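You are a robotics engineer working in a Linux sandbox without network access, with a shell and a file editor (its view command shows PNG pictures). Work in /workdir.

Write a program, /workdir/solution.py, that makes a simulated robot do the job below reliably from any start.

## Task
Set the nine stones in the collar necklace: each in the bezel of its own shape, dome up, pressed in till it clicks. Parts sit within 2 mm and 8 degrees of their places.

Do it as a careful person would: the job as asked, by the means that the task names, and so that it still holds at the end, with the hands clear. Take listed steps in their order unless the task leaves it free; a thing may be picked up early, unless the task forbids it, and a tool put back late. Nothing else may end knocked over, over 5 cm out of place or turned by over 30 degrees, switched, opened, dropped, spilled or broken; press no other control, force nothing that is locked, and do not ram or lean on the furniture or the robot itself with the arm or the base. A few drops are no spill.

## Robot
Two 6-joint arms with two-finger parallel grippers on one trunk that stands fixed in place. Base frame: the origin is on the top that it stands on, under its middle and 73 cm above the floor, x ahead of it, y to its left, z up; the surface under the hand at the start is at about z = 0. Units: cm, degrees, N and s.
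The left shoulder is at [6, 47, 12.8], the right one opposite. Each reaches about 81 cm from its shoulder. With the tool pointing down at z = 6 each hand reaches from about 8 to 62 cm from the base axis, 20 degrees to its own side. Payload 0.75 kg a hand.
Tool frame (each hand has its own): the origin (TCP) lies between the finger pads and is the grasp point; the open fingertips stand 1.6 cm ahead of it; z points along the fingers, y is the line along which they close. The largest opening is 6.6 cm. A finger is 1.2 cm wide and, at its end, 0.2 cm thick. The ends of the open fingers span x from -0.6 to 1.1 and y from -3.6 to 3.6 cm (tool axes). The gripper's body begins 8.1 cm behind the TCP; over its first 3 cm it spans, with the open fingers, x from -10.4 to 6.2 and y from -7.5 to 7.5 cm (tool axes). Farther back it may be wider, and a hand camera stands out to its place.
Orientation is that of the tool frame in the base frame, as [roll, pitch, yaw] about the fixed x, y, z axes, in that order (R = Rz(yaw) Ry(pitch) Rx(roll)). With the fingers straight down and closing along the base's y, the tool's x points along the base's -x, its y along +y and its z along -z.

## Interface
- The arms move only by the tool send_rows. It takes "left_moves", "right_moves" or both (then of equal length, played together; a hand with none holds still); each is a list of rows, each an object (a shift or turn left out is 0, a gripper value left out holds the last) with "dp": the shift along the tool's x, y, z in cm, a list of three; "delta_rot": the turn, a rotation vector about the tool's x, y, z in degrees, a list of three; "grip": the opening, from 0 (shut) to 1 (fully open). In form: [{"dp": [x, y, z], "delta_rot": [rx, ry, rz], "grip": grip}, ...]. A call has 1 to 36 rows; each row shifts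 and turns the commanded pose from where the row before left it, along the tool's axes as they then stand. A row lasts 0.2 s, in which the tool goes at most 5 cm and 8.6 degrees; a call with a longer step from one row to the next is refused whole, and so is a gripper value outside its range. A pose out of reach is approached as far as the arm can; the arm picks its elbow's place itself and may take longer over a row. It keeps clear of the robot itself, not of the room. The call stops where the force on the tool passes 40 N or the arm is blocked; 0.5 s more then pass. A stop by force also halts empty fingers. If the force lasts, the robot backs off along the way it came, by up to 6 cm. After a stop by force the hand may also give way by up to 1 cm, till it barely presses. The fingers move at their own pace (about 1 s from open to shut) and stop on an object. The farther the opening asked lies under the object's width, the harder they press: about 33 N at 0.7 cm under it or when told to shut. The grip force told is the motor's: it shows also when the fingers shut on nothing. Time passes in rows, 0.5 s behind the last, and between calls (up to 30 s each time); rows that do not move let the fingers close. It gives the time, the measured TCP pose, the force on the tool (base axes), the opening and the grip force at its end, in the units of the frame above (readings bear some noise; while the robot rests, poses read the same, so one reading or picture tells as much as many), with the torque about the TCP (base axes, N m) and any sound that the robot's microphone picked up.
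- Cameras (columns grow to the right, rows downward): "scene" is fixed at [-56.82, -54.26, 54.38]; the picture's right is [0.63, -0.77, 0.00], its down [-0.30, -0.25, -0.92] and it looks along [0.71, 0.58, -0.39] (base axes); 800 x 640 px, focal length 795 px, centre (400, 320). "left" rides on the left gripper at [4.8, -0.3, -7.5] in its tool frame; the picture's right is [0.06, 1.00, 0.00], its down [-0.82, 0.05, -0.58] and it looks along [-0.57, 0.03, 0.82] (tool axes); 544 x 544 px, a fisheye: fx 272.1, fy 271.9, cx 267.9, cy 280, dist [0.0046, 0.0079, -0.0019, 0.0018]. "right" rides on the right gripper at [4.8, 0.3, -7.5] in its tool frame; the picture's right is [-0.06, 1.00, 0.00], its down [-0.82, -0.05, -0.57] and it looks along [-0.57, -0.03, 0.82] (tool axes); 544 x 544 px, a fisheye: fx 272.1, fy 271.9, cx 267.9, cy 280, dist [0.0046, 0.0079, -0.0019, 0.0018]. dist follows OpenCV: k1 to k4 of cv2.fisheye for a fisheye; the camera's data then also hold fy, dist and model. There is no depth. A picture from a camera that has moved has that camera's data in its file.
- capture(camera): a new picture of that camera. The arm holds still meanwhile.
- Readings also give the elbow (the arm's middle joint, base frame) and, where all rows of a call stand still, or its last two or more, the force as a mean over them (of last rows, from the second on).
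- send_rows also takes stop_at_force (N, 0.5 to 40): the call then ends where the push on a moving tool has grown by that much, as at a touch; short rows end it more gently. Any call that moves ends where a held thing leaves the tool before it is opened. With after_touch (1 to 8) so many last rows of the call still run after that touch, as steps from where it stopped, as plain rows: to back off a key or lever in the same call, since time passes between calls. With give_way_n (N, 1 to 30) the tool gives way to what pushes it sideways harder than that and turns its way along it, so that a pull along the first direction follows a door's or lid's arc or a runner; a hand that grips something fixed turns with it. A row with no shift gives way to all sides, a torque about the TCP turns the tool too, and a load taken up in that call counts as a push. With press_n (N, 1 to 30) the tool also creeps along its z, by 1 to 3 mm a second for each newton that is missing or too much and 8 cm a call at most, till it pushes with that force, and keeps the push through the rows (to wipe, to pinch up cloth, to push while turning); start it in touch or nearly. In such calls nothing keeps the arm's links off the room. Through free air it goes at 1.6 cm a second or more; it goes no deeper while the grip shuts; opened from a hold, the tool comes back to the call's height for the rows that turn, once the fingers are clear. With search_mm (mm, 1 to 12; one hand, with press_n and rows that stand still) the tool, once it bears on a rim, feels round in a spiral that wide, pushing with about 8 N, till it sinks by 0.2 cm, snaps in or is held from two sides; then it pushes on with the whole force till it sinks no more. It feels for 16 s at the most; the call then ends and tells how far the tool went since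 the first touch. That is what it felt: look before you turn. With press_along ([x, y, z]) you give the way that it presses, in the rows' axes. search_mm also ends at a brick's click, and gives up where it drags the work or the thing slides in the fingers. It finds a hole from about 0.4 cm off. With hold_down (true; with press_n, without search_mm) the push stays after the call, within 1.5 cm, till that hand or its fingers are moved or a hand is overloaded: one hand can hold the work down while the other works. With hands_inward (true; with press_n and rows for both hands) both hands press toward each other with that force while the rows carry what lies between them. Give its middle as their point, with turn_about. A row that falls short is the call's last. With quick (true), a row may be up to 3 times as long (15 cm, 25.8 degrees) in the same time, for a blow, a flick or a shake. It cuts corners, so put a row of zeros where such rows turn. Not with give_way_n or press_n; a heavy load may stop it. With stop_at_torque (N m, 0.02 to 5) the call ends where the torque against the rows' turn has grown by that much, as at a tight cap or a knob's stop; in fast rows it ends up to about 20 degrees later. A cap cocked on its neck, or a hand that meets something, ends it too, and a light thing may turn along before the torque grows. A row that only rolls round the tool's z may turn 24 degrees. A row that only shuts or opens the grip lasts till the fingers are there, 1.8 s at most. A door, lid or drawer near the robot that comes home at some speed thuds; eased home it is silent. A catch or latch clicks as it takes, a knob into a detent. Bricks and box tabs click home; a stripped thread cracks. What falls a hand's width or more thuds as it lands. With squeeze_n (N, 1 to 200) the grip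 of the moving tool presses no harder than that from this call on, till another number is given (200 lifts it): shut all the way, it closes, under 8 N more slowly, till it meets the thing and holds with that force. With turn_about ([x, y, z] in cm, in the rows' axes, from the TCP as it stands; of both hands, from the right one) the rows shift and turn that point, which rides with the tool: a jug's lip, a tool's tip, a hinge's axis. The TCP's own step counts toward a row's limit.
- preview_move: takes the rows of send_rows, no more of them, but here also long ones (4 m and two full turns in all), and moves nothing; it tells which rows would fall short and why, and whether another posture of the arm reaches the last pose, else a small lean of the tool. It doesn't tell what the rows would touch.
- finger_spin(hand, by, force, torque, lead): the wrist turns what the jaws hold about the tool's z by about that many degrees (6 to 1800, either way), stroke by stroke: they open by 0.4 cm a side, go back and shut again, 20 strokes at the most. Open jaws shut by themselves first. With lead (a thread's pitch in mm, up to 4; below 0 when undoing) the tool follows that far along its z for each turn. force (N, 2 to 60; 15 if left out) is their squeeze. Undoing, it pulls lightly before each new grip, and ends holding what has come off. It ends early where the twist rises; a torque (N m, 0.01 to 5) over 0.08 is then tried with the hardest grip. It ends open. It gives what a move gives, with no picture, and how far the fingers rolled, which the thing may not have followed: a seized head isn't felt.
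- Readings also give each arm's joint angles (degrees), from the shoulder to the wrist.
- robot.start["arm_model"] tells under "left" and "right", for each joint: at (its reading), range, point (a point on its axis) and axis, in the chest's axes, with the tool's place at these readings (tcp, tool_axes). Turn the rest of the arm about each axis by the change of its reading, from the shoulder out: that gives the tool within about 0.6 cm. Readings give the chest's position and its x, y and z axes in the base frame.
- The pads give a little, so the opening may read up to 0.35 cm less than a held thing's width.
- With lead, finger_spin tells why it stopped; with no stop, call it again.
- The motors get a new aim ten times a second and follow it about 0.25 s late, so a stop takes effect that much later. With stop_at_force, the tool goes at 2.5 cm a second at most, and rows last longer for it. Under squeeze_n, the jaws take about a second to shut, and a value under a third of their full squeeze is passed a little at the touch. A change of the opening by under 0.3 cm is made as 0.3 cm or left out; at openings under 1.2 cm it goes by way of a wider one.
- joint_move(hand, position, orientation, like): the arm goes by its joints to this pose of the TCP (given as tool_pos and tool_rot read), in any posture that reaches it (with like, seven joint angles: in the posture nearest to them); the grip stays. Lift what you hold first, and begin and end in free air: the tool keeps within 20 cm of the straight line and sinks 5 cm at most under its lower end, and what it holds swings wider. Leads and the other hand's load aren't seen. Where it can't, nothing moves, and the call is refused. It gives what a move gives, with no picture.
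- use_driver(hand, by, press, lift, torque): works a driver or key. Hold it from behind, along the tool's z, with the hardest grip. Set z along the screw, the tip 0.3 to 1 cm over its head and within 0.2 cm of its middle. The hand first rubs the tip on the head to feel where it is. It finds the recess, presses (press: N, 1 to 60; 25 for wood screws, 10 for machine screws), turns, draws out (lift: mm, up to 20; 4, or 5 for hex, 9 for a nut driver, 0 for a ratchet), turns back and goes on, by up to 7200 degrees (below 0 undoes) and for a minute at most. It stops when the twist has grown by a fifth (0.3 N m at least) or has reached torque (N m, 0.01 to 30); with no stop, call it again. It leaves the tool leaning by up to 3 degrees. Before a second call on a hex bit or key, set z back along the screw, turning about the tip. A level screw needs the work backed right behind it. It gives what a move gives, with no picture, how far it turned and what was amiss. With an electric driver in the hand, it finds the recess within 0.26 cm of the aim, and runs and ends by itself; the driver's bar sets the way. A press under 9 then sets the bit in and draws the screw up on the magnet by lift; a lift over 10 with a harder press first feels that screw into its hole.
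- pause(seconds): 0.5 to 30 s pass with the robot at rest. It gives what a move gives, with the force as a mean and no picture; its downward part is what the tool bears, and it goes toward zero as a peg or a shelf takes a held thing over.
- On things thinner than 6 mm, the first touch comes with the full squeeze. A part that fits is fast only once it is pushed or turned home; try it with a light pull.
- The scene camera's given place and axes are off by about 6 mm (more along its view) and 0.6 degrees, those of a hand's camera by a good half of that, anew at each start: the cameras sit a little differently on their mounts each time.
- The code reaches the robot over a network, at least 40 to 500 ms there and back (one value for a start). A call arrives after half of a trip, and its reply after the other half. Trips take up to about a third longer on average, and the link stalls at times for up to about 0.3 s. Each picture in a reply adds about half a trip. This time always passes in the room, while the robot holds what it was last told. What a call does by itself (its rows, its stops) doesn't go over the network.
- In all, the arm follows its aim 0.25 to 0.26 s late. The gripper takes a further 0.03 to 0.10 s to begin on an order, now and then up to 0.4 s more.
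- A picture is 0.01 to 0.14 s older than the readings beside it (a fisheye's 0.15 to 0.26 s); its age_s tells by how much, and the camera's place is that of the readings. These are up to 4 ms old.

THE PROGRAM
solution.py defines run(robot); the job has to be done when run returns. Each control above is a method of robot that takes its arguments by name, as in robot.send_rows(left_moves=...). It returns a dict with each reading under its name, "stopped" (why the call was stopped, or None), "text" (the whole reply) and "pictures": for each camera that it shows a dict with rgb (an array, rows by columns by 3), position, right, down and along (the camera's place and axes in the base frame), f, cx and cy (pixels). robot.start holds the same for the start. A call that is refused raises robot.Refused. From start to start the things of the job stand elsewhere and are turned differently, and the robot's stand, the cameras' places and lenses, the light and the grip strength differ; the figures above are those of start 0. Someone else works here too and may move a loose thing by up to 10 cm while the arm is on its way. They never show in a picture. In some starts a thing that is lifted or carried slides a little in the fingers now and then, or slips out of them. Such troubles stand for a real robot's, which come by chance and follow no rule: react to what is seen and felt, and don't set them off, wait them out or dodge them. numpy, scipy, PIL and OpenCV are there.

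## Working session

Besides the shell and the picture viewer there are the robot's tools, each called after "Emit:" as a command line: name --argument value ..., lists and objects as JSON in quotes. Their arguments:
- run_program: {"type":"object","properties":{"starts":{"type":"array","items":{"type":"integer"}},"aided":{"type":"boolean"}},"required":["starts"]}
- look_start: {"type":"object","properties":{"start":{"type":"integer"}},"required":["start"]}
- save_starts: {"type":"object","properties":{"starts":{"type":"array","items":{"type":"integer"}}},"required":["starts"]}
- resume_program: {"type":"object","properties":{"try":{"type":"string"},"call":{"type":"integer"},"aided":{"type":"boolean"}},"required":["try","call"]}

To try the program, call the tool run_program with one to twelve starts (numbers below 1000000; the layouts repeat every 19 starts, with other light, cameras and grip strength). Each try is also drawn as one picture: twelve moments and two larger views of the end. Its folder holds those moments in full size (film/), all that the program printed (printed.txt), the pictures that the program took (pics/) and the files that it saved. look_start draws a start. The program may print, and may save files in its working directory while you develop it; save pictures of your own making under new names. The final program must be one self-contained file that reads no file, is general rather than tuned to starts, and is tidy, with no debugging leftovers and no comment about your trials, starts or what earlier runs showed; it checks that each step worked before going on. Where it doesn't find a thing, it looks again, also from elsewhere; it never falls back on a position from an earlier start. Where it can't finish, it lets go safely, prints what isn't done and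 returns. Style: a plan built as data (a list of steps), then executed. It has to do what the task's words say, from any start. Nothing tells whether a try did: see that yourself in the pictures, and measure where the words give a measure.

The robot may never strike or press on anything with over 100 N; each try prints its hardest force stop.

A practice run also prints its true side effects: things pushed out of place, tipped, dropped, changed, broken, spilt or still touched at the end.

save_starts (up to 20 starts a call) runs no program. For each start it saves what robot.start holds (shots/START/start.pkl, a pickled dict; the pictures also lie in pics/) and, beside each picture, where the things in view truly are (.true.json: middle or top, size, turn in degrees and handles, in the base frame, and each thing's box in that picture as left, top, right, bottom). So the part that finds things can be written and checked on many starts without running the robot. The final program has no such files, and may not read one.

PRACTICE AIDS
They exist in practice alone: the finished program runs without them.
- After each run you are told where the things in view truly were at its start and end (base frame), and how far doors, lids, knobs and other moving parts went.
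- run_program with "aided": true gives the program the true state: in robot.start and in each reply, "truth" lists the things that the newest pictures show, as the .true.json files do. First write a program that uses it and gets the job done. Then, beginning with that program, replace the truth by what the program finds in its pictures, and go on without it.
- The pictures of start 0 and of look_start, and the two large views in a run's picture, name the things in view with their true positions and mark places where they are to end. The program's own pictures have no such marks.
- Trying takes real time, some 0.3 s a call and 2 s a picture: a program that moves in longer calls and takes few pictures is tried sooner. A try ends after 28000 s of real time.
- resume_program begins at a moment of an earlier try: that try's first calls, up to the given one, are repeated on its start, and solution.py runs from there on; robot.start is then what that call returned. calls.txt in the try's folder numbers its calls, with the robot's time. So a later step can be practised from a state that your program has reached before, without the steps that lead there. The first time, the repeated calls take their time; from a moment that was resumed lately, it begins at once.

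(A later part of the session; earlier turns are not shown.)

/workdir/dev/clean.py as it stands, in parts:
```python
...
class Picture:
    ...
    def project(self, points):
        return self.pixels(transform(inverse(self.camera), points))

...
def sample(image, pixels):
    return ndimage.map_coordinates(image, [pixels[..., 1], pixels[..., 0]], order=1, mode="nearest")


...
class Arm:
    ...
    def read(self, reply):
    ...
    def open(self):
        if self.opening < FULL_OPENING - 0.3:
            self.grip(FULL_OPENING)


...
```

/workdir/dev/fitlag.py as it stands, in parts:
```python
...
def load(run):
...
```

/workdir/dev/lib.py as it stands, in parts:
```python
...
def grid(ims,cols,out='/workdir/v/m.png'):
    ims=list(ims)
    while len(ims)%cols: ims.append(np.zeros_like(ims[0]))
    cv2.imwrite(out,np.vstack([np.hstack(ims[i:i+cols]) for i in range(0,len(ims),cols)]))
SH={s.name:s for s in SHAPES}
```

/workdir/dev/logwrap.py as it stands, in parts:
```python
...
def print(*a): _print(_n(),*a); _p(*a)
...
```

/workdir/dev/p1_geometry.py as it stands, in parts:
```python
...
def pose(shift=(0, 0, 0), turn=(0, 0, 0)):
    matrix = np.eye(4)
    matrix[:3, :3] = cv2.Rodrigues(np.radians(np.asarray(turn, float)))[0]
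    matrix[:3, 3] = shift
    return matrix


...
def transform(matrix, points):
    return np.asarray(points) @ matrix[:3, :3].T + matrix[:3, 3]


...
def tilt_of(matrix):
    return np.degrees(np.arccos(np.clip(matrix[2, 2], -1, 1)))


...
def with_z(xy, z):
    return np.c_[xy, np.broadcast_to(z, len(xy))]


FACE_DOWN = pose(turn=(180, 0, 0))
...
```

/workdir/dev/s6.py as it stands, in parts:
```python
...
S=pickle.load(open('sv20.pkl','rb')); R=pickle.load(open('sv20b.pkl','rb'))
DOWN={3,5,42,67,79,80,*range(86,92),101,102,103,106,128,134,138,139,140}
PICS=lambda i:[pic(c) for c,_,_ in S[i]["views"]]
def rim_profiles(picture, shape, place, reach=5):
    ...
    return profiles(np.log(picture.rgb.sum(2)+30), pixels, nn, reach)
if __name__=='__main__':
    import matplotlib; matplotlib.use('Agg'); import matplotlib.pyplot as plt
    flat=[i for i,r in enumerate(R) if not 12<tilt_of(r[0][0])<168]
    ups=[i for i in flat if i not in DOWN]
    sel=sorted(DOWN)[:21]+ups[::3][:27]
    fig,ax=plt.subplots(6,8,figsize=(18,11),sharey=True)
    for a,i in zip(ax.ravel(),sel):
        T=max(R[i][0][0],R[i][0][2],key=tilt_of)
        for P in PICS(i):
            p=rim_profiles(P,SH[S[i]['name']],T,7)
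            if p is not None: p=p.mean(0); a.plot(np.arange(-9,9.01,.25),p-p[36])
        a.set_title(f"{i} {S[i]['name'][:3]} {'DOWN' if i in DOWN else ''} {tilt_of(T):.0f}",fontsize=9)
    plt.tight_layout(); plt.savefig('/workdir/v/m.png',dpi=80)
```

View /workdir/v/m.png

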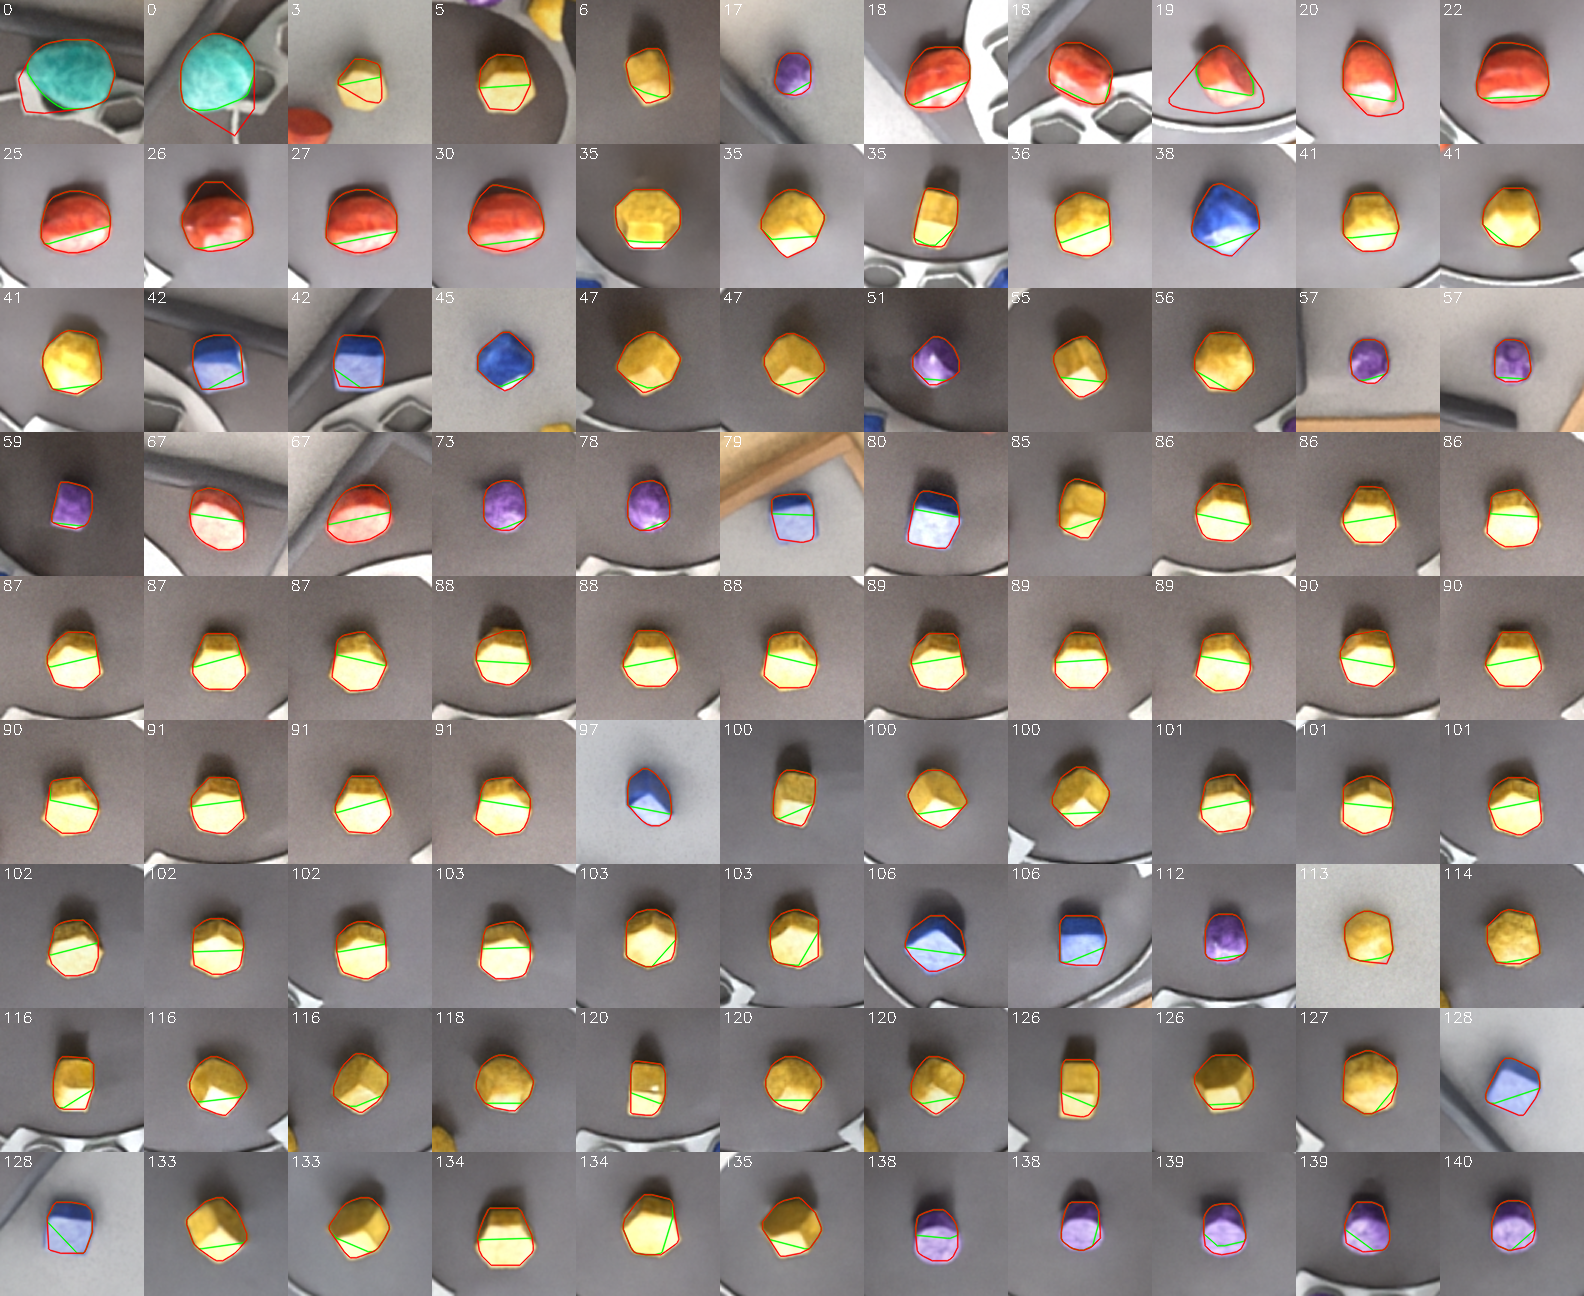

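```bash
cd /workdir/dev; python3 - <<'E'
s=open('s6.py').read()
s=s[:s.index("if __name__")]+'''if __name__=='__main__':
    flat=[i for i,r in enumerate(R) if not 12<tilt_of(r[0][0])<168]
    ups=[i for i in flat if i not in DOWN]
    sel=sorted(DOWN)[:21]+ups[::3][:27]; ims=[]
    for i in sel:
        im=np.full((130,170,3),255,np.uint8)
        T=max(R[i][0][0],R[i][0][2],key=tilt_of)
        for P,col in zip(PICS(i),[(255,0,0),(0,150,0),(0,0,255),(200,0,200),(0,150,200)]):
            p=rim_profiles(P,SH[S[i]['name']],T,7)
            if p is not None: p=p.mean(0); cv2.polylines(im,[np.int32(np.c_[np.linspace(5,165,len(p)),70-(p-p[36])*70])],False,col,1,cv2.LINE_AA)
        cv2.putText(im,f"{i} {S[i]['name'][:3]} {'DOWN' if i in DOWN else ''} {tilt_of(T):.0f}",(2,12),0,0.4,(0,0,0),1); cv2.rectangle(im,(0,0),(169,129),(0,0,0)); ims.append(im)
    grid(ims,8,'/workdir/v/prof.png'); print('ok')
'''
open('s6.py','w').write(s)
E
python3 s6.py
```

```text
ok
```

View /workdir/v/prof.png

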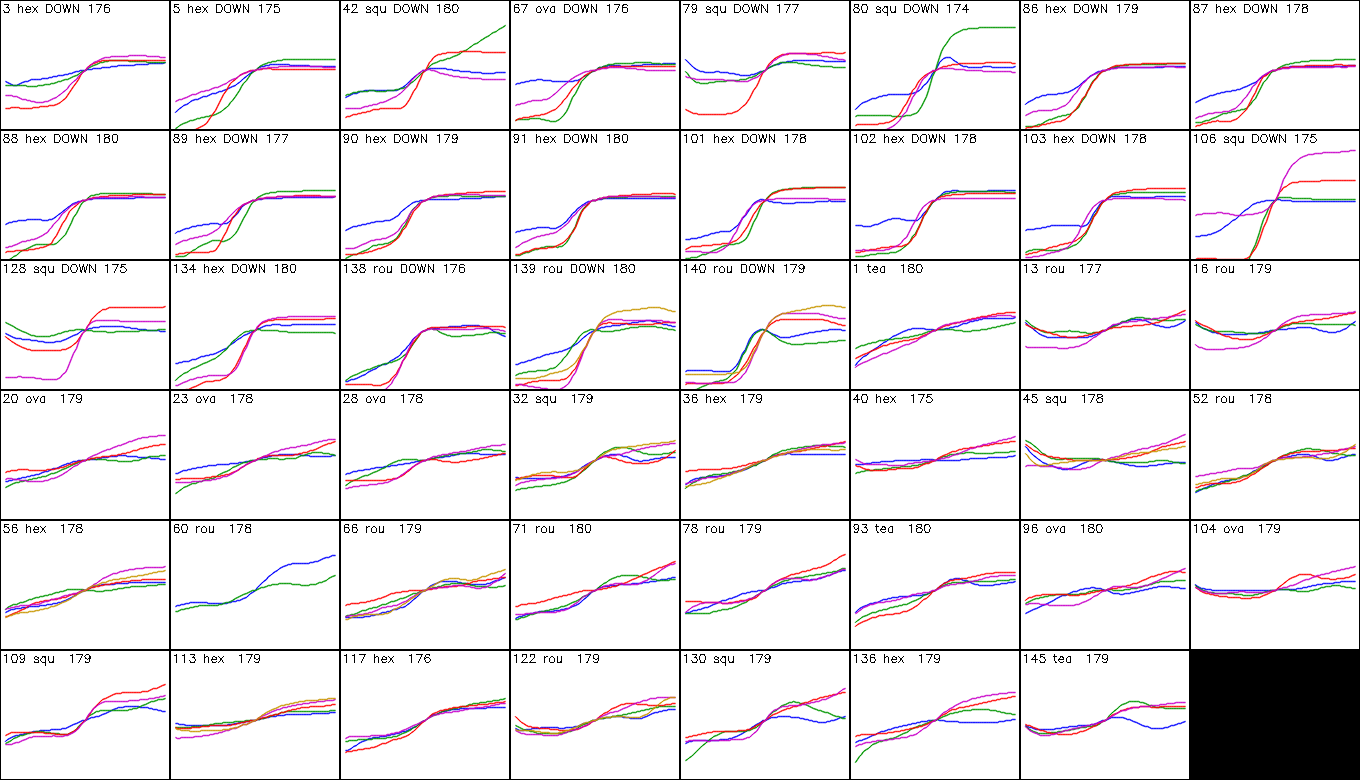

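```bash
cd /workdir/dev; cat > s7.py <<'E'
exec(open('s6.py').read().split("if __name__")[0])
def score(p):
    if p is None: return np.nan,np.nan
    p=p.mean(0)  # -9..9, quarter px
    k=np.arange(16,44)
    step=abs(p[k+6]-p[k-6]); after=abs(p[k+26]-p[k+8])
    return step.max(),(step-after).max()
out=[]
for i,r in enumerate(R):
    b,m,t,mt=r[0][:4]; sh=SH[S[i]['name']]; Ps=PICS(i)
    t=b@pose((0,0,sum(sh.wall)))@FACE_DOWN
    sc=np.array([[score(rim_profiles(P,sh,T,7)) for P in Ps] for T in (b,t)])
    out.append((i,tilt_of(b),np.nan_to_num(sc).max(1),m,mt))
for name,f in (('UP',lambda i:i not in DOWN),('DOWN',lambda i:i in DOWN)):
    v=np.array([sc.max(0) for i,t,sc,_,_ in out if f(i) and not 12<t<168])
    print(name,len(v),np.sort(v[:,0])[[0,1,2,len(v)//2,-3,-2,-1]],np.sort(v[:,1])[[0,1,2,len(v)//2,-3,-2,-1]])
print(' '.join(f"[{i} {S[i]['name'][:3]} {t:.0f} {sc[0,1]*100:.0f}/{sc[1,1]*100:.0f} {(mt-m)*1000:.0f}]" for i,t,sc,m,mt in out if 12<t<168))
E
python3 s7.py
```

```text
UP 77 [0.08 0.12 0.13 0.26 0.42 0.44 0.5 ] [0.04 0.07 0.07 0.2  0.35 0.39 0.49]
DOWN 21 [0.5  0.55 0.56 0.62 0.77 0.88 0.95] [0.46 0.48 0.48 0.56 0.73 0.84 0.87]
[0 tea 22 0/15 0] [2 ova 89 18/9 1] [4 hex 137 36/0 1] [6 hex 92 10/1 7] [8 ova 82 7/0 1] [9 ova 86 0/15 0] [10 ova 90 30/23 1] [11 ova 97 37/8 5] [19 ova 90 34/3 9] [24 ova 91 47/2 0] [26 ova 93 26/5 5] [31 squ 91 15/16 5] [35 hex 86 7/4 3] [37 squ 16 0/14 0] [43 squ 92 0/12 1] [47 hex 92 18/8 3] [49 rou 133 22/0 2] [50 rou 136 20/0 2] [51 rou 89 51/7 4] [55 hex 92 11/4 3] [59 rou 91 21/7 5] [61 rou 91 32/1 2] [63 rou 93 36/3 5] [65 rou 93 33/3 2] [69 rou 93 48/6 6] [72 rou 92 32/11 6] [74 rou 93 36/5 4] [76 rou 92 21/6 2] [77 rou 89 34/6 6] [81 squ 92 23/5 3] [83 hex 22 0/13 0] [85 hex 91 15/0 2] [92 tea 26 0/13 1] [97 squ 93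 32/0 6] [100 hex 93 31/7 2] [107 squ 91 28/6 6] [111 rou 94 47/2 2] [116 hex 92 26/4 4] [118 hex 90 52/3 4] [120 hex 88 14/2 3] [123 rou 91 30/2 3] [125 hex 90 5/5 5] [126 hex 91 44/3 3] [129 squ 90 13/0 6] [133 hex 90 0/40 1] [135 hex 93 39/2 5] [137 rou 136 21/0 1] [141 rou 89 42/7 6] [143 rou 92 45/12 6]
```

```bash
cd /workdir/dev; cat > s7.py <<'E'
exec(open('s6.py').read().split("if __name__")[0])
def score(P,sh,T):
    p=rim_profiles(P,sh,T,4)
    if p is None: return np.nan,np.nan
    p=p.mean(0)
    step=abs(p[12:]-p[:-12]).max()
    face=np.vstack([with_z(sh.outline*k,sh.wall[0]) for k in (0.2,0.45,0.7)])
    v=sample(np.log(P.rgb.sum(2)+30),P.project(transform(T,face)))
    return step,v.std()
out=[]
for i,r in enumerate(R):
    b,m,t,mt=r[0][:4]; sh=SH[S[i]['name']]; Ps=PICS(i)
    t=b@pose((0,0,sum(sh.wall)))@FACE_DOWN
    out.append((i,tilt_of(b),np.array([[score(P,sh,T) for P in Ps] for T in (b,t)]),m,mt))
pickle.dump(out,open('/tmp/cr.pkl','wb'))
E
python3 s7.py; cat > s8.py <<'E'
import pickle,numpy as np
np.set_printoptions(precision=2,suppress=True,linewidth=200)
out=pickle.load(open('/tmp/cr.pkl','rb'))
DOWN={3,5,42,67,79,80,*range(86,92),101,102,103,106,128,134,138,139,140}
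for nm,g in (('diff2',lambda a:a[...,0]-2*a[...,1]),('diff3',lambda a:a[...,0]-3*a[...,1]),('ratio',lambda a:a[...,0]/(a[...,1]+0.03)),('ratio.06',lambda a:a[...,0]/(a[...,1]+0.06))):
    F=lambda sc:np.nan_to_num(g(sc)).max(1)
    for name,f in (('UP',lambda i:i not in DOWN),('DOWN',lambda i:i in DOWN)):
        v=np.array([F(sc).max() for i,t,sc,_,_ in out if f(i) and not 12<t<168])
        print(nm,name,np.sort(v)[[0,1,2,len(v)//2,-3,-2,-1]])
    if nm=='ratio': print(' '.join(f"[{i} {t:.0f} {F(sc)[0]:.1f}/{F(sc)[1]:.1f} {(mt-m)*1000:.0f}]" for i,t,sc,m,mt in out if 12<t<168))
E
python3 s8.py
```

```text
diff2 UP [0.   0.   0.   0.05 0.21 0.23 0.24]
diff2 DOWN [0.44 0.51 0.51 0.59 0.69 0.82 0.9 ]
diff3 UP [0.   0.   0.   0.   0.15 0.15 0.2 ]
diff3 DOWN [0.41 0.47 0.49 0.57 0.65 0.79 0.88]
ratio UP [0.52 0.81 0.86 1.96 3.7  3.81 4.53]
ratio DOWN [ 8.46  8.7   9.44 12.98 14.76 15.05 17.43]
[0 22 0.0/1.1 0] [2 89 2.5/1.1 1] [4 137 6.6/0.0 1] [6 92 2.1/1.1 7] [8 82 1.1/0.0 1] [9 86 0.0/1.9 0] [10 90 4.6/2.9 1] [11 97 2.1/1.1 5] [19 90 4.4/1.0 9] [24 91 5.3/0.5 0] [26 93 3.2/1.3 5] [31 91 2.5/1.8 5] [35 86 0.9/1.0 3] [37 16 0.0/1.8 0] [43 92 2.4/1.2 1] [47 92 2.7/0.7 3] [49 133 3.5/0.0 2] [50 136 3.0/0.0 2] [51 89 5.8/1.0 4] [55 92 2.1/0.8 3] [59 91 2.5/1.0 5] [61 91 3.3/0.8 2] [63 93 4.0/0.6 5] [65 93 2.8/0.6 2] [69 93 4.7/1.2 6] [72 92 3.0/1.0 6] [74 93 3.2/0.9 4] [76 92 2.2/1.2 2] [77 89 4.4/1.5 6] [81 92 1.9/0.8 3] [83 22 0.0/2.5 0] [85 91 2.1/0.9 2] [92 26 0.0/2.0 1] [97 93 4.2/1.0 6] [100 93 3.5/0.7 2] [107 91 3.7/0.7 6] [111 94 4.6/0.7 2] [116 92 2.9/0.4 4] [118 90 5.8/0.3 4] [120 88 2.1/1.2 3] [123 91 3.8/1.0 3] [125 90 1.2/1.1 5] [126 91 5.2/0.6 3] [129 90 2.1/1.4 6] [133 90 0.0/4.5 1] [135 93 3.8/0.6 5] [137 136 2.7/0.0 1] [141 89 4.2/0.9 6] [143 92 4.5/1.0 6]
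ratio.06 UP [0.43 0.7  0.76 1.6  2.76 2.79 3.17]
ratio.06 DOWN [ 5.59  5.75  6.67  7.92  8.69  9.77 11.25]
```

```bash
cd /workdir/runs; grep -n "can't get over\|came down\|doesn't reach\|no way\|grip on the" 020_*/trace.txt | cut -c1-120 | awk -F: '{k=$1 $4; if(c[k]++<2) print}'; echo; f=$(grep -l "can't get over" 020_*/trace.txt | head -1); n=$(grep -n "can't get over" $f | head -1 | cut -d: -f1); sed -n "$((n-16)),$((n+3))p" $f | cut -c1-210
```

```text
020_start1/trace.txt:344:Setback: the left hand came down on something.
020_start1/trace.txt:627:Setback: the right hand came down on something.
020_start1/trace.txt:647:Setback: the left hand came down on something.
020_start17/trace.txt:595:Setback: the left hand came down on something.
020_start18/trace.txt:664:Setback: the left arm doesn't reach [24.8  2.6  5.8].
020_start18/trace.txt:666:Setback: the left arm doesn't reach [24.8  2.6  5.4].
020_start18/trace.txt:668:Setback: the left arm doesn't reach [24.8  2.6  5.4].
020_start18/trace.txt:670:Setback: the left arm doesn't reach [24.9  2.5  5.5].
020_start18/trace.txt:673:Setback: the left arm doesn't reach [24.9  2.5  5.8].
020_start18/trace.txt:675:Setback: the left arm doesn't reach [24.9  2.4  6.7].
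020_start3/trace.txt:115:Setback: the left hand can't get over [24.2 -8.7].
020_start3/trace.txt:117:Setback: the left hand can't get over [24.2 -8.7].
020_start3/trace.txt:488:Setback: the left hand has no way to [24.6 -3.1  5.6].
020_start5/trace.txt:463:Setback: the left hand can't get over [25.1 -8.5].
020_start5/trace.txt:465:Setback: the left hand can't get over [25.1 -8.5].
020_start8/trace.txt:691:Setback: the grip on the round stone failed.

   #107 t=164 r grip 0.00 moved [ 0.01 -0.01 -0.01] w 2.36 31.8
    held [   0.24    0.02    0.82  106.26 -105.46  -33.56]
#107 t=164 STEP set_aside  oval right [ 15.45 -15.19   3.63] bezel 2
   #108 t=165 r grip 0.00 moved [0. 0. 0.] w 2.36 32.0
   #111 t=167 r move [ 15.31 -15.43   5.8 ] -128 lean -35 err [ 0.05 -0.   -0.13 -0.18  0.11  0.23] F [-0.3 -0.2 -3.6] w 2.36
   #112 t=171 r move [24.6  -8.08  5.8 ] -128 lean 40 err [-0.03  0.31  0.25  0.72  0.01  0.37] F [ 2.1  5.5 -0.6] w 2.36
#112 t=171 STEP put_down  oval right [ 15.45 -15.19   3.63] bezel 2
   #113 t=172 r move [24.6  -8.08  4.  ] -128 lean 40 err [ 0.    0.11  0.01  0.28 -0.14  0.13] F [-0.5  1.2  2.3] w 2.36
   #114 t=174 r move [24.6  -8.08  3.4 ] -128 lean 40 err [-0.05  0.04  0.1   0.2  -0.17  0.36] F [0.7 1.7 2.6] w 2.36
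   #115 t=175 r touch [24.6  -8.08  2.95] -128 lean 40 err [ 0.03 -0.06  0.08  0.16 -0.15 -0.05] F [-0.7  0.5  3.2] w 2.36
   #116 t=176 r grip 3.06 moved [-0.11  0.07 -0.07] w 3.07 0.0
   #117 t=178 r move [24.52 -8.07  4.17] -128 lean 40 err [-0.09  0.14  0.11  0.51  0.29 -0.03] F [ 0.   0.3 -3.4] w 3.07
   #118 t=179 r move [24.43 -7.93  5.8 ] -129 lean 40 err [-0.01  0.09  0.09  0.5   0.28 -0.34] F [ 0.2  1.  -4.2] w 3.07
#118 t=179 STEP survey  oval left [24.18 -8.65  3.48] bezel 2
   #119 t=180 r grip 6.60 moved [-0.03  0.01  0.02] w 6.57 0.0
   #121 t=185 r move [ 32. -47.  20.] 180 err [-0.05  0.36  0.06  0.63  0.13  0.47] F [-4.7 -0.4 -3.4] w 6.57
Setback: the left hand can't get over [24.2 -8.7].
#121 t=185 STEP survey  oval left [24.18 -8.65  3.48] bezel 2
Setback: the left hand can't get over [24.2 -8.7].
#121 t=185 STEP survey  oval left [24.18 -8.65  3.48] bezel 2
```

```bash
cd /workdir/runs; sed -n 117,126p 020_start3/trace.txt | cut -c1-170; echo ...; sed -n 150,160p 020_start3/trace.txt | cut -c1-170; echo; sed -n 655,678p 020_start18/trace.txt | cut -c1-150; echo; for x in 020_start1:344 020_start1:627 020_start1:647 020_start17:595; do f=${x%:*}; n=${x#*:}; echo == $x; sed -n "$((n-12)),$((n))p" $f/trace.txt | grep -v "calib\|measure_st"| cut -c1-160; done
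```

```text
Setback: the left hand can't get over [24.2 -8.7].
#121 t=185 STEP survey  oval left [24.18 -8.65  3.48] bezel 2
Setback: the left hand can't get over [24.2 -8.7].
#121 t=185 STEP survey  oval left [24.18 -8.65  3.48] bezel 2
Setback: the left hand can't get over [24.2 -8.7].
#121 t=185 STEP survey  oval left [24.18 -8.65  3.48] bezel 2
Setback: the left hand can't get over [24.2 -8.7].
#121 t=185 STEP survey  oval left [24.18 -8.65  3.48] bezel 2
Setback: the left hand can't get over [24.2 -8.7].
#121 t=185 STEP survey  oval left [24.18 -8.65  3.48] bezel 2
...
#121 t=185 STEP locate  square right [ 19.69 -21.37   0.9 ] bezel 4
   #124 t=189 r move [ 19.69 -21.37   5.8 ] -180 err [-0.19 -0.05  0.03 -0.05  0.48  0.59] F [-2.4 -4.1 -0.7] w 6.57
   #125 t=189 measure_stone square match 0.95 [ 19.57 -21.37   0.9    0.     0.    15.05]
#125 t=189 STEP pick_up  square right [ 19.57 -21.37   0.9 ] bezel 4
   #126 t=191 r grip 2.80 moved [-0.    0.08 -0.02] w 2.77 0.1
   #129 t=193 r move [ 19.57 -21.37   4.8 ] -165 err [-0.13  0.03 -0.04  0.12  0.16  0.08] F [-0.4  1.2  1.7] w 2.77
   #130 t=195 r move [ 19.57 -21.37   2.65] -165 err [ 0.09 -0.1   0.05 -0.16  0.35  0.12] F [-0.1  0.4  1.7] w 2.77
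   #131 t=196 r move [ 19.57 -21.37   1.3 ] -165 err [ 0.21 -0.07 -0.01 -0.09 -0.06 -0.13] F [0.9 0.2 2.8] w 2.77
   #132 t=198 r move [ 19.57 -21.37   1.9 ] -165 err [ 0.16 -0.03 -0.04  0.14 -0.1  -0.11] F [-0.2 -1.2 -3.9] w 2.77
   #133 t=199 r move [ 19.57 -21.37   1.3 ] -165 err [ 0.06  0.05 -0.02 -0.02  0.06  0.07] F [0.9 0.5 3.1] w 2.77
   #134 t=200 r grip 0.00 moved [ 0.    0.03 -0.03] w 1.69 32.3

#800 t=1072 STEP set_aside  hexagonal left [25.37  2.74  3.65] bezel 6
   #801 t=1073 l grip 0.00 moved [ 0.01 -0.    0.  ] w 1.78 33.0
   #804 t=1078 l move [24.75  2.49  5.8 ] -21 lean 40 err [-0.08  0.07  0.09  0.01  0.03 -0.47] F [-8.3 11.6 -0.4] w 1.78
#804 t=1078 STEP put_down  hexagonal left [25.37  2.74  3.65] bezel 6
   #805 t=1079 l move [24.75  2.49  4.31] -21 lean 40 err [-0.18  0.21 -0.04  0.52  0.56  0.27] F [-1.7  2.1  1.6] w 1.78
   #806 t=1081 l move [24.75  2.49  3.71] -21 lean 40 err [-0.05  0.05  0.    0.3   0.21  0.36] F [-1.8  4.2  1.9] w 1.78
   #807 t=1082 l touch [24.75  2.49  3.26] -21 lean 40 err [-0.09  0.09  0.19  0.13  0.59  0.24] F [0.5 1.2 8. ] w 1.78
   #808 t=1083 l grip 2.48 moved [ 0.06  0.04 -0.4 ] w 2.49 0.0
   #809 t=1085 l move [24.72  2.62  4.25] -21 lean 41 err [ 0.11 -0.02 -0.09 -0.17  0.08 -0.68] F [-0.6  1.9 -3.8] w 2.49
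Setback: the left arm doesn't reach [24.8  2.6  5.8].
   #810 t=1086 l grip 3.19 moved [0.   0.   0.03] w 3.19 0.0
Setback: the left arm doesn't reach [24.8  2.6  5.4].
   #811 t=1087 l grip 3.89 moved [-0.   -0.01  0.04] w 3.89 0.1
Setback: the left arm doesn't reach [24.8  2.6  5.4].
   #812 t=1088 l grip 4.59 moved [ 0.02 -0.08  0.09] w 4.59 0.1
Setback: the left arm doesn't reach [24.9  2.5  5.5].
   #813 t=1089 l grip 5.29 moved [ 0.   -0.07  0.06] w 5.29 0.1
   #814 t=1090 l move [24.85  2.44  5.58] -21 lean 40 err [ 0.04  0.08 -0.44  0.38 -0.03 -0.2 ] F [-2.2  3.4 -2.3] w 5.29
Setback: the left arm doesn't reach [24.9  2.5  5.8].
   #815 t=1091 l grip 5.99 moved [ 0.01 -0.11  0.4 ] w 5.98 0.2
Setback: the left arm doesn't reach [24.9  2.4  6.7].
#815 t=1091 STEP find_stones 
   #816 t=1092 l grip 6.60 moved [ 0.02 -0.02 -0.03] w 6.58 0.1
   #818 t=1100 l move [24. 20. 27.] 180 err [-0.22 -0.04  0.28 -0.73 -0.45 -0.14] F [ 4.  -5.6  3.5] w 6.58

== 020_start1:344
   #350 t=503 l move [20.18  9.35  5.8 ] 144 err [ 0.14 -0.01  0.12 -0.19 -0.05  0.03] F [ 3.3 -6.4  0.1] w 6.6
   #354 t=508 l move [20.18  3.47  5.8 ] -144 err [ 0.07 -0.04 -0.06  0.05 -0.05  0.04] F [-2.   7.1 -1. ] w 6.6
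survey oval 4 views; middle [24.36  6.3   1.59] tilt 89 towards -50 misfit 0.038
Setback: the oval stone lies awkwardly.
#355 t=508 STEP pick_up_awkward  oval left [23.94  6.8   1.58] bezel 1
   #356 t=511 l grip 3.59 moved [-0.03  0.02  0.  ] w 3.61 0.1
   #358 t=512 l grip 3.59 moved [ 0.   -0.02  0.01] w 3.61 0.1
   #360 t=515 l move [24.46  6.29  4.8 ] 175 lean -25 err [-0.27  0.16 -0.02  0.34  0.22  0.15] F [-4.   6.4  0. ] w 3.61
   #361 t=517 l move [24.46  6.29  2.59] 175 lean -25 err [-0.16  0.22  0.14  0.24  0.44  0.05] F [ 0.6 -1.   6. ] w 3.59
   #362 t=518 l move [24.46  6.29  3.19] 175 lean -25 err [-0.09 -0.02 -0.02  0.03 -0.06 -0.38] F [ 0.5  1.8 -3.8] w 3.61
   #363 t=520 l move [24.46  6.29  2.59] 175 lean -25 err [-0.02  0.02  0.12  0.23  0.23 -0.15] F [ 1.4 -2.6  6.5] w 3.59
   #365 t=523 l touch [24.44  6.24  3.07] 175 lean -25 err [-0.02  0.03  0.09 -0.19 -0.09 -0.23] F [-0.4  1.4 -3.1] w 3.61
Setback: the left hand came down on something.
== 020_start1:627
survey oval 2 views; middle [24.07  6.9   1.49] tilt 82 towards 130 misfit 0.033
Setback: the oval stone lies awkwardly.
#694 t=1000 STEP pick_up_awkward  oval right [24.48  6.41  1.4 ] bezel 1
   #695 t=1003 r grip 3.61 moved [-0.02  0.01 -0.01] w 3.56 0.1
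   #697 t=1004 r grip 3.61 moved [-0.01  0.01 -0.01] w 3.56 0.0
   #699 t=1008 r move [24.54  6.86  4.8 ] 175 lean 35 err [-0.07 -0.01  0.1  -0.18  0.17  0.46] F [ -1.2 -10.7   0. ] w 3.56
   #700 t=1009 r move [24.54  6.86  2.69] 175 lean 35 err [-0.02  0.01  0.18 -0.21 -0.04  0.6 ] F [0.5 1.  1.7] w 3.56
   #701 t=1011 r move [24.54  6.86  1.34] 175 lean 35 err [-0.05  0.16  0.72  0.69 -0.19  0.56] F [-0.2  5.4  6.8] w 3.54
   #702 t=1012 r move [24.54  6.86  1.94] 175 lean 35 err [-0.02  0.14  0.11  0.44 -0.27  0.08] F [-1.9 -7.2  2.4] w 3.54
   #703 t=1014 r move [24.54  6.86  1.34] 175 lean 35 err [-0.05  0.23  0.58  0.68 -0.3   0.36] F [-0.8  2.5  6.9] w 3.52
   #704 t=1015 r move [24.54  6.86  1.94] 175 lean 35 err [-0.04  0.22 -0.02  0.6  -0.29  0.3 ] F [-0.2  0.8  3. ] w 3.52
   #706 t=1018 r touch [24.49  7.1   2.28] 175 lean 35 err [-0.03 -0.21 -0.   -0.35  0.35 -0.8 ] F [ 0.5 -0.2 -3.1] w 3.56
Setback: the right hand came down on something.
== 020_start1:647
   #718 t=1042 l move [29.48  6.41  5.8 ] 0 err [ 0.08  0.06 -0.03 -0.11 -0.09  0.35] F [-3.2  6.5 -1. ] w 6.55
   #722 t=1047 l move [26.02 11.16  5.8 ] 72 err [ 0.16 -0.16  0.16  0.16  0.1  -0.56] F [ 5.3 -6.1 -0.5] w 6.55
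   #726 t=1052 l move [20.43  9.35  5.8 ] 144 err [-0.14  0.11  0.19 -0.01 -0.16 -0.14] F [ 1.8 -6.6 -0.9] w 6.55
   #730 t=1056 l move [20.43  3.47  5.8 ] -144 err [ 0.07 -0.13  0.06 -0.05 -0.2  -0.04] F [-1.   6.8 -0.2] w 6.55
survey oval 4 views; middle [24.28  6.42  1.6 ] tilt 86 towards 128 misfit 0.040
Setback: the oval stone lies awkwardly.
#731 t=1056 STEP pick_up_awkward  oval left [24.68  5.91  1.55] bezel 1
   #732 t=1059 l grip 3.60 moved [-0.04 -0.17  0.02] w 3.66 0.1
   #734 t=1060 l grip 3.60 moved [ 0.   -0.01 -0.01] w 3.66 0.1
   #737 t=1070 l move [24.38  6.41  4.8 ] -7 lean 25 err [-0.02 -0.02 -0.04  0.4   0.03  0.29] F [-4.   5.2 -0.7] w 3.66
   #738 t=1072 l move [24.38  6.41  2.57] -7 lean 25 err [-0.09  0.05  0.17  0.51  0.33  0.1 ] F [ 0.5 -0.5  4. ] w 3.66
   #740 t=1074 l touch [24.33  6.41  3.08] -7 lean 25 err [-0.07  0.01  0.15 -0.29 -0.07 -0.09] F [ 2.7 -4.7 -2.9] w 3.66
Setback: the left hand came down on something.
== 020_start17:595
   #788 t=1136 l move [21.75 22.25  5.8 ] -144 err [ 0.05 -0.07 -0.03 -0.01 -0.2   0.18] F [-1.2  4.5 -0.5] w 6.59
   #792 t=1141 l move [27.34 20.43  5.8 ] -72 err [-0.14  0.05  0.02 -0.04 -0.03 -0.17] F [-2.4  1.9  1.1] w 6.59
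survey hexagonal 5 views; middle [25.87 25.25  1.45] tilt 180 towards 117 misfit 0.020
Setback: the hexagonal stone lies awkwardly.
#793 t=1141 STEP pick_up_awkward  hexagonal left [25.87 25.25  2.1 ] bezel 5
   #794 t=1144 l grip 2.99 moved [ 0.11 -0.04 -0.02] w 3.0 0.1
   #796 t=1145 l grip 2.99 moved [ 0.02 -0.01  0.01] w 3.0 0.0
   #798 t=1150 l move [25.97 25.26  4.8 ] -176 lean -25 err [-0.06  0.01  0.01  0.58  0.57  0.59] F [-4.9  2.4  0. ] w 3.0
   #799 t=1152 l move [25.97 25.26  2.56] -176 lean -25 err [-0.23  0.09  0.18  0.02  0.23  0.22] F [ 1.  -0.7  2.4] w 3.0
   #800 t=1153 l move [25.97 25.26  3.16] -176 lean -25 err [-0.11  0.02  0.05 -0.01  0.44  0.1 ] F [ 0.3  0.1 -3.3] w 3.0
   #801 t=1155 l move [25.97 25.26  2.56] -176 lean -25 err [ 0.06 -0.01  0.03  0.11  0.24  0.28] F [ 0.8 -0.8  3.2] w 3.0
   #803 t=1158 l touch [26.01 25.24  2.13] -176 lean -25 err [ 0.01  0.07 -0.11 -0.08 -0.2  -0.07] F [-0.7 -0.5 -4.2] w 3.0
Setback: the left hand came down on something.
```

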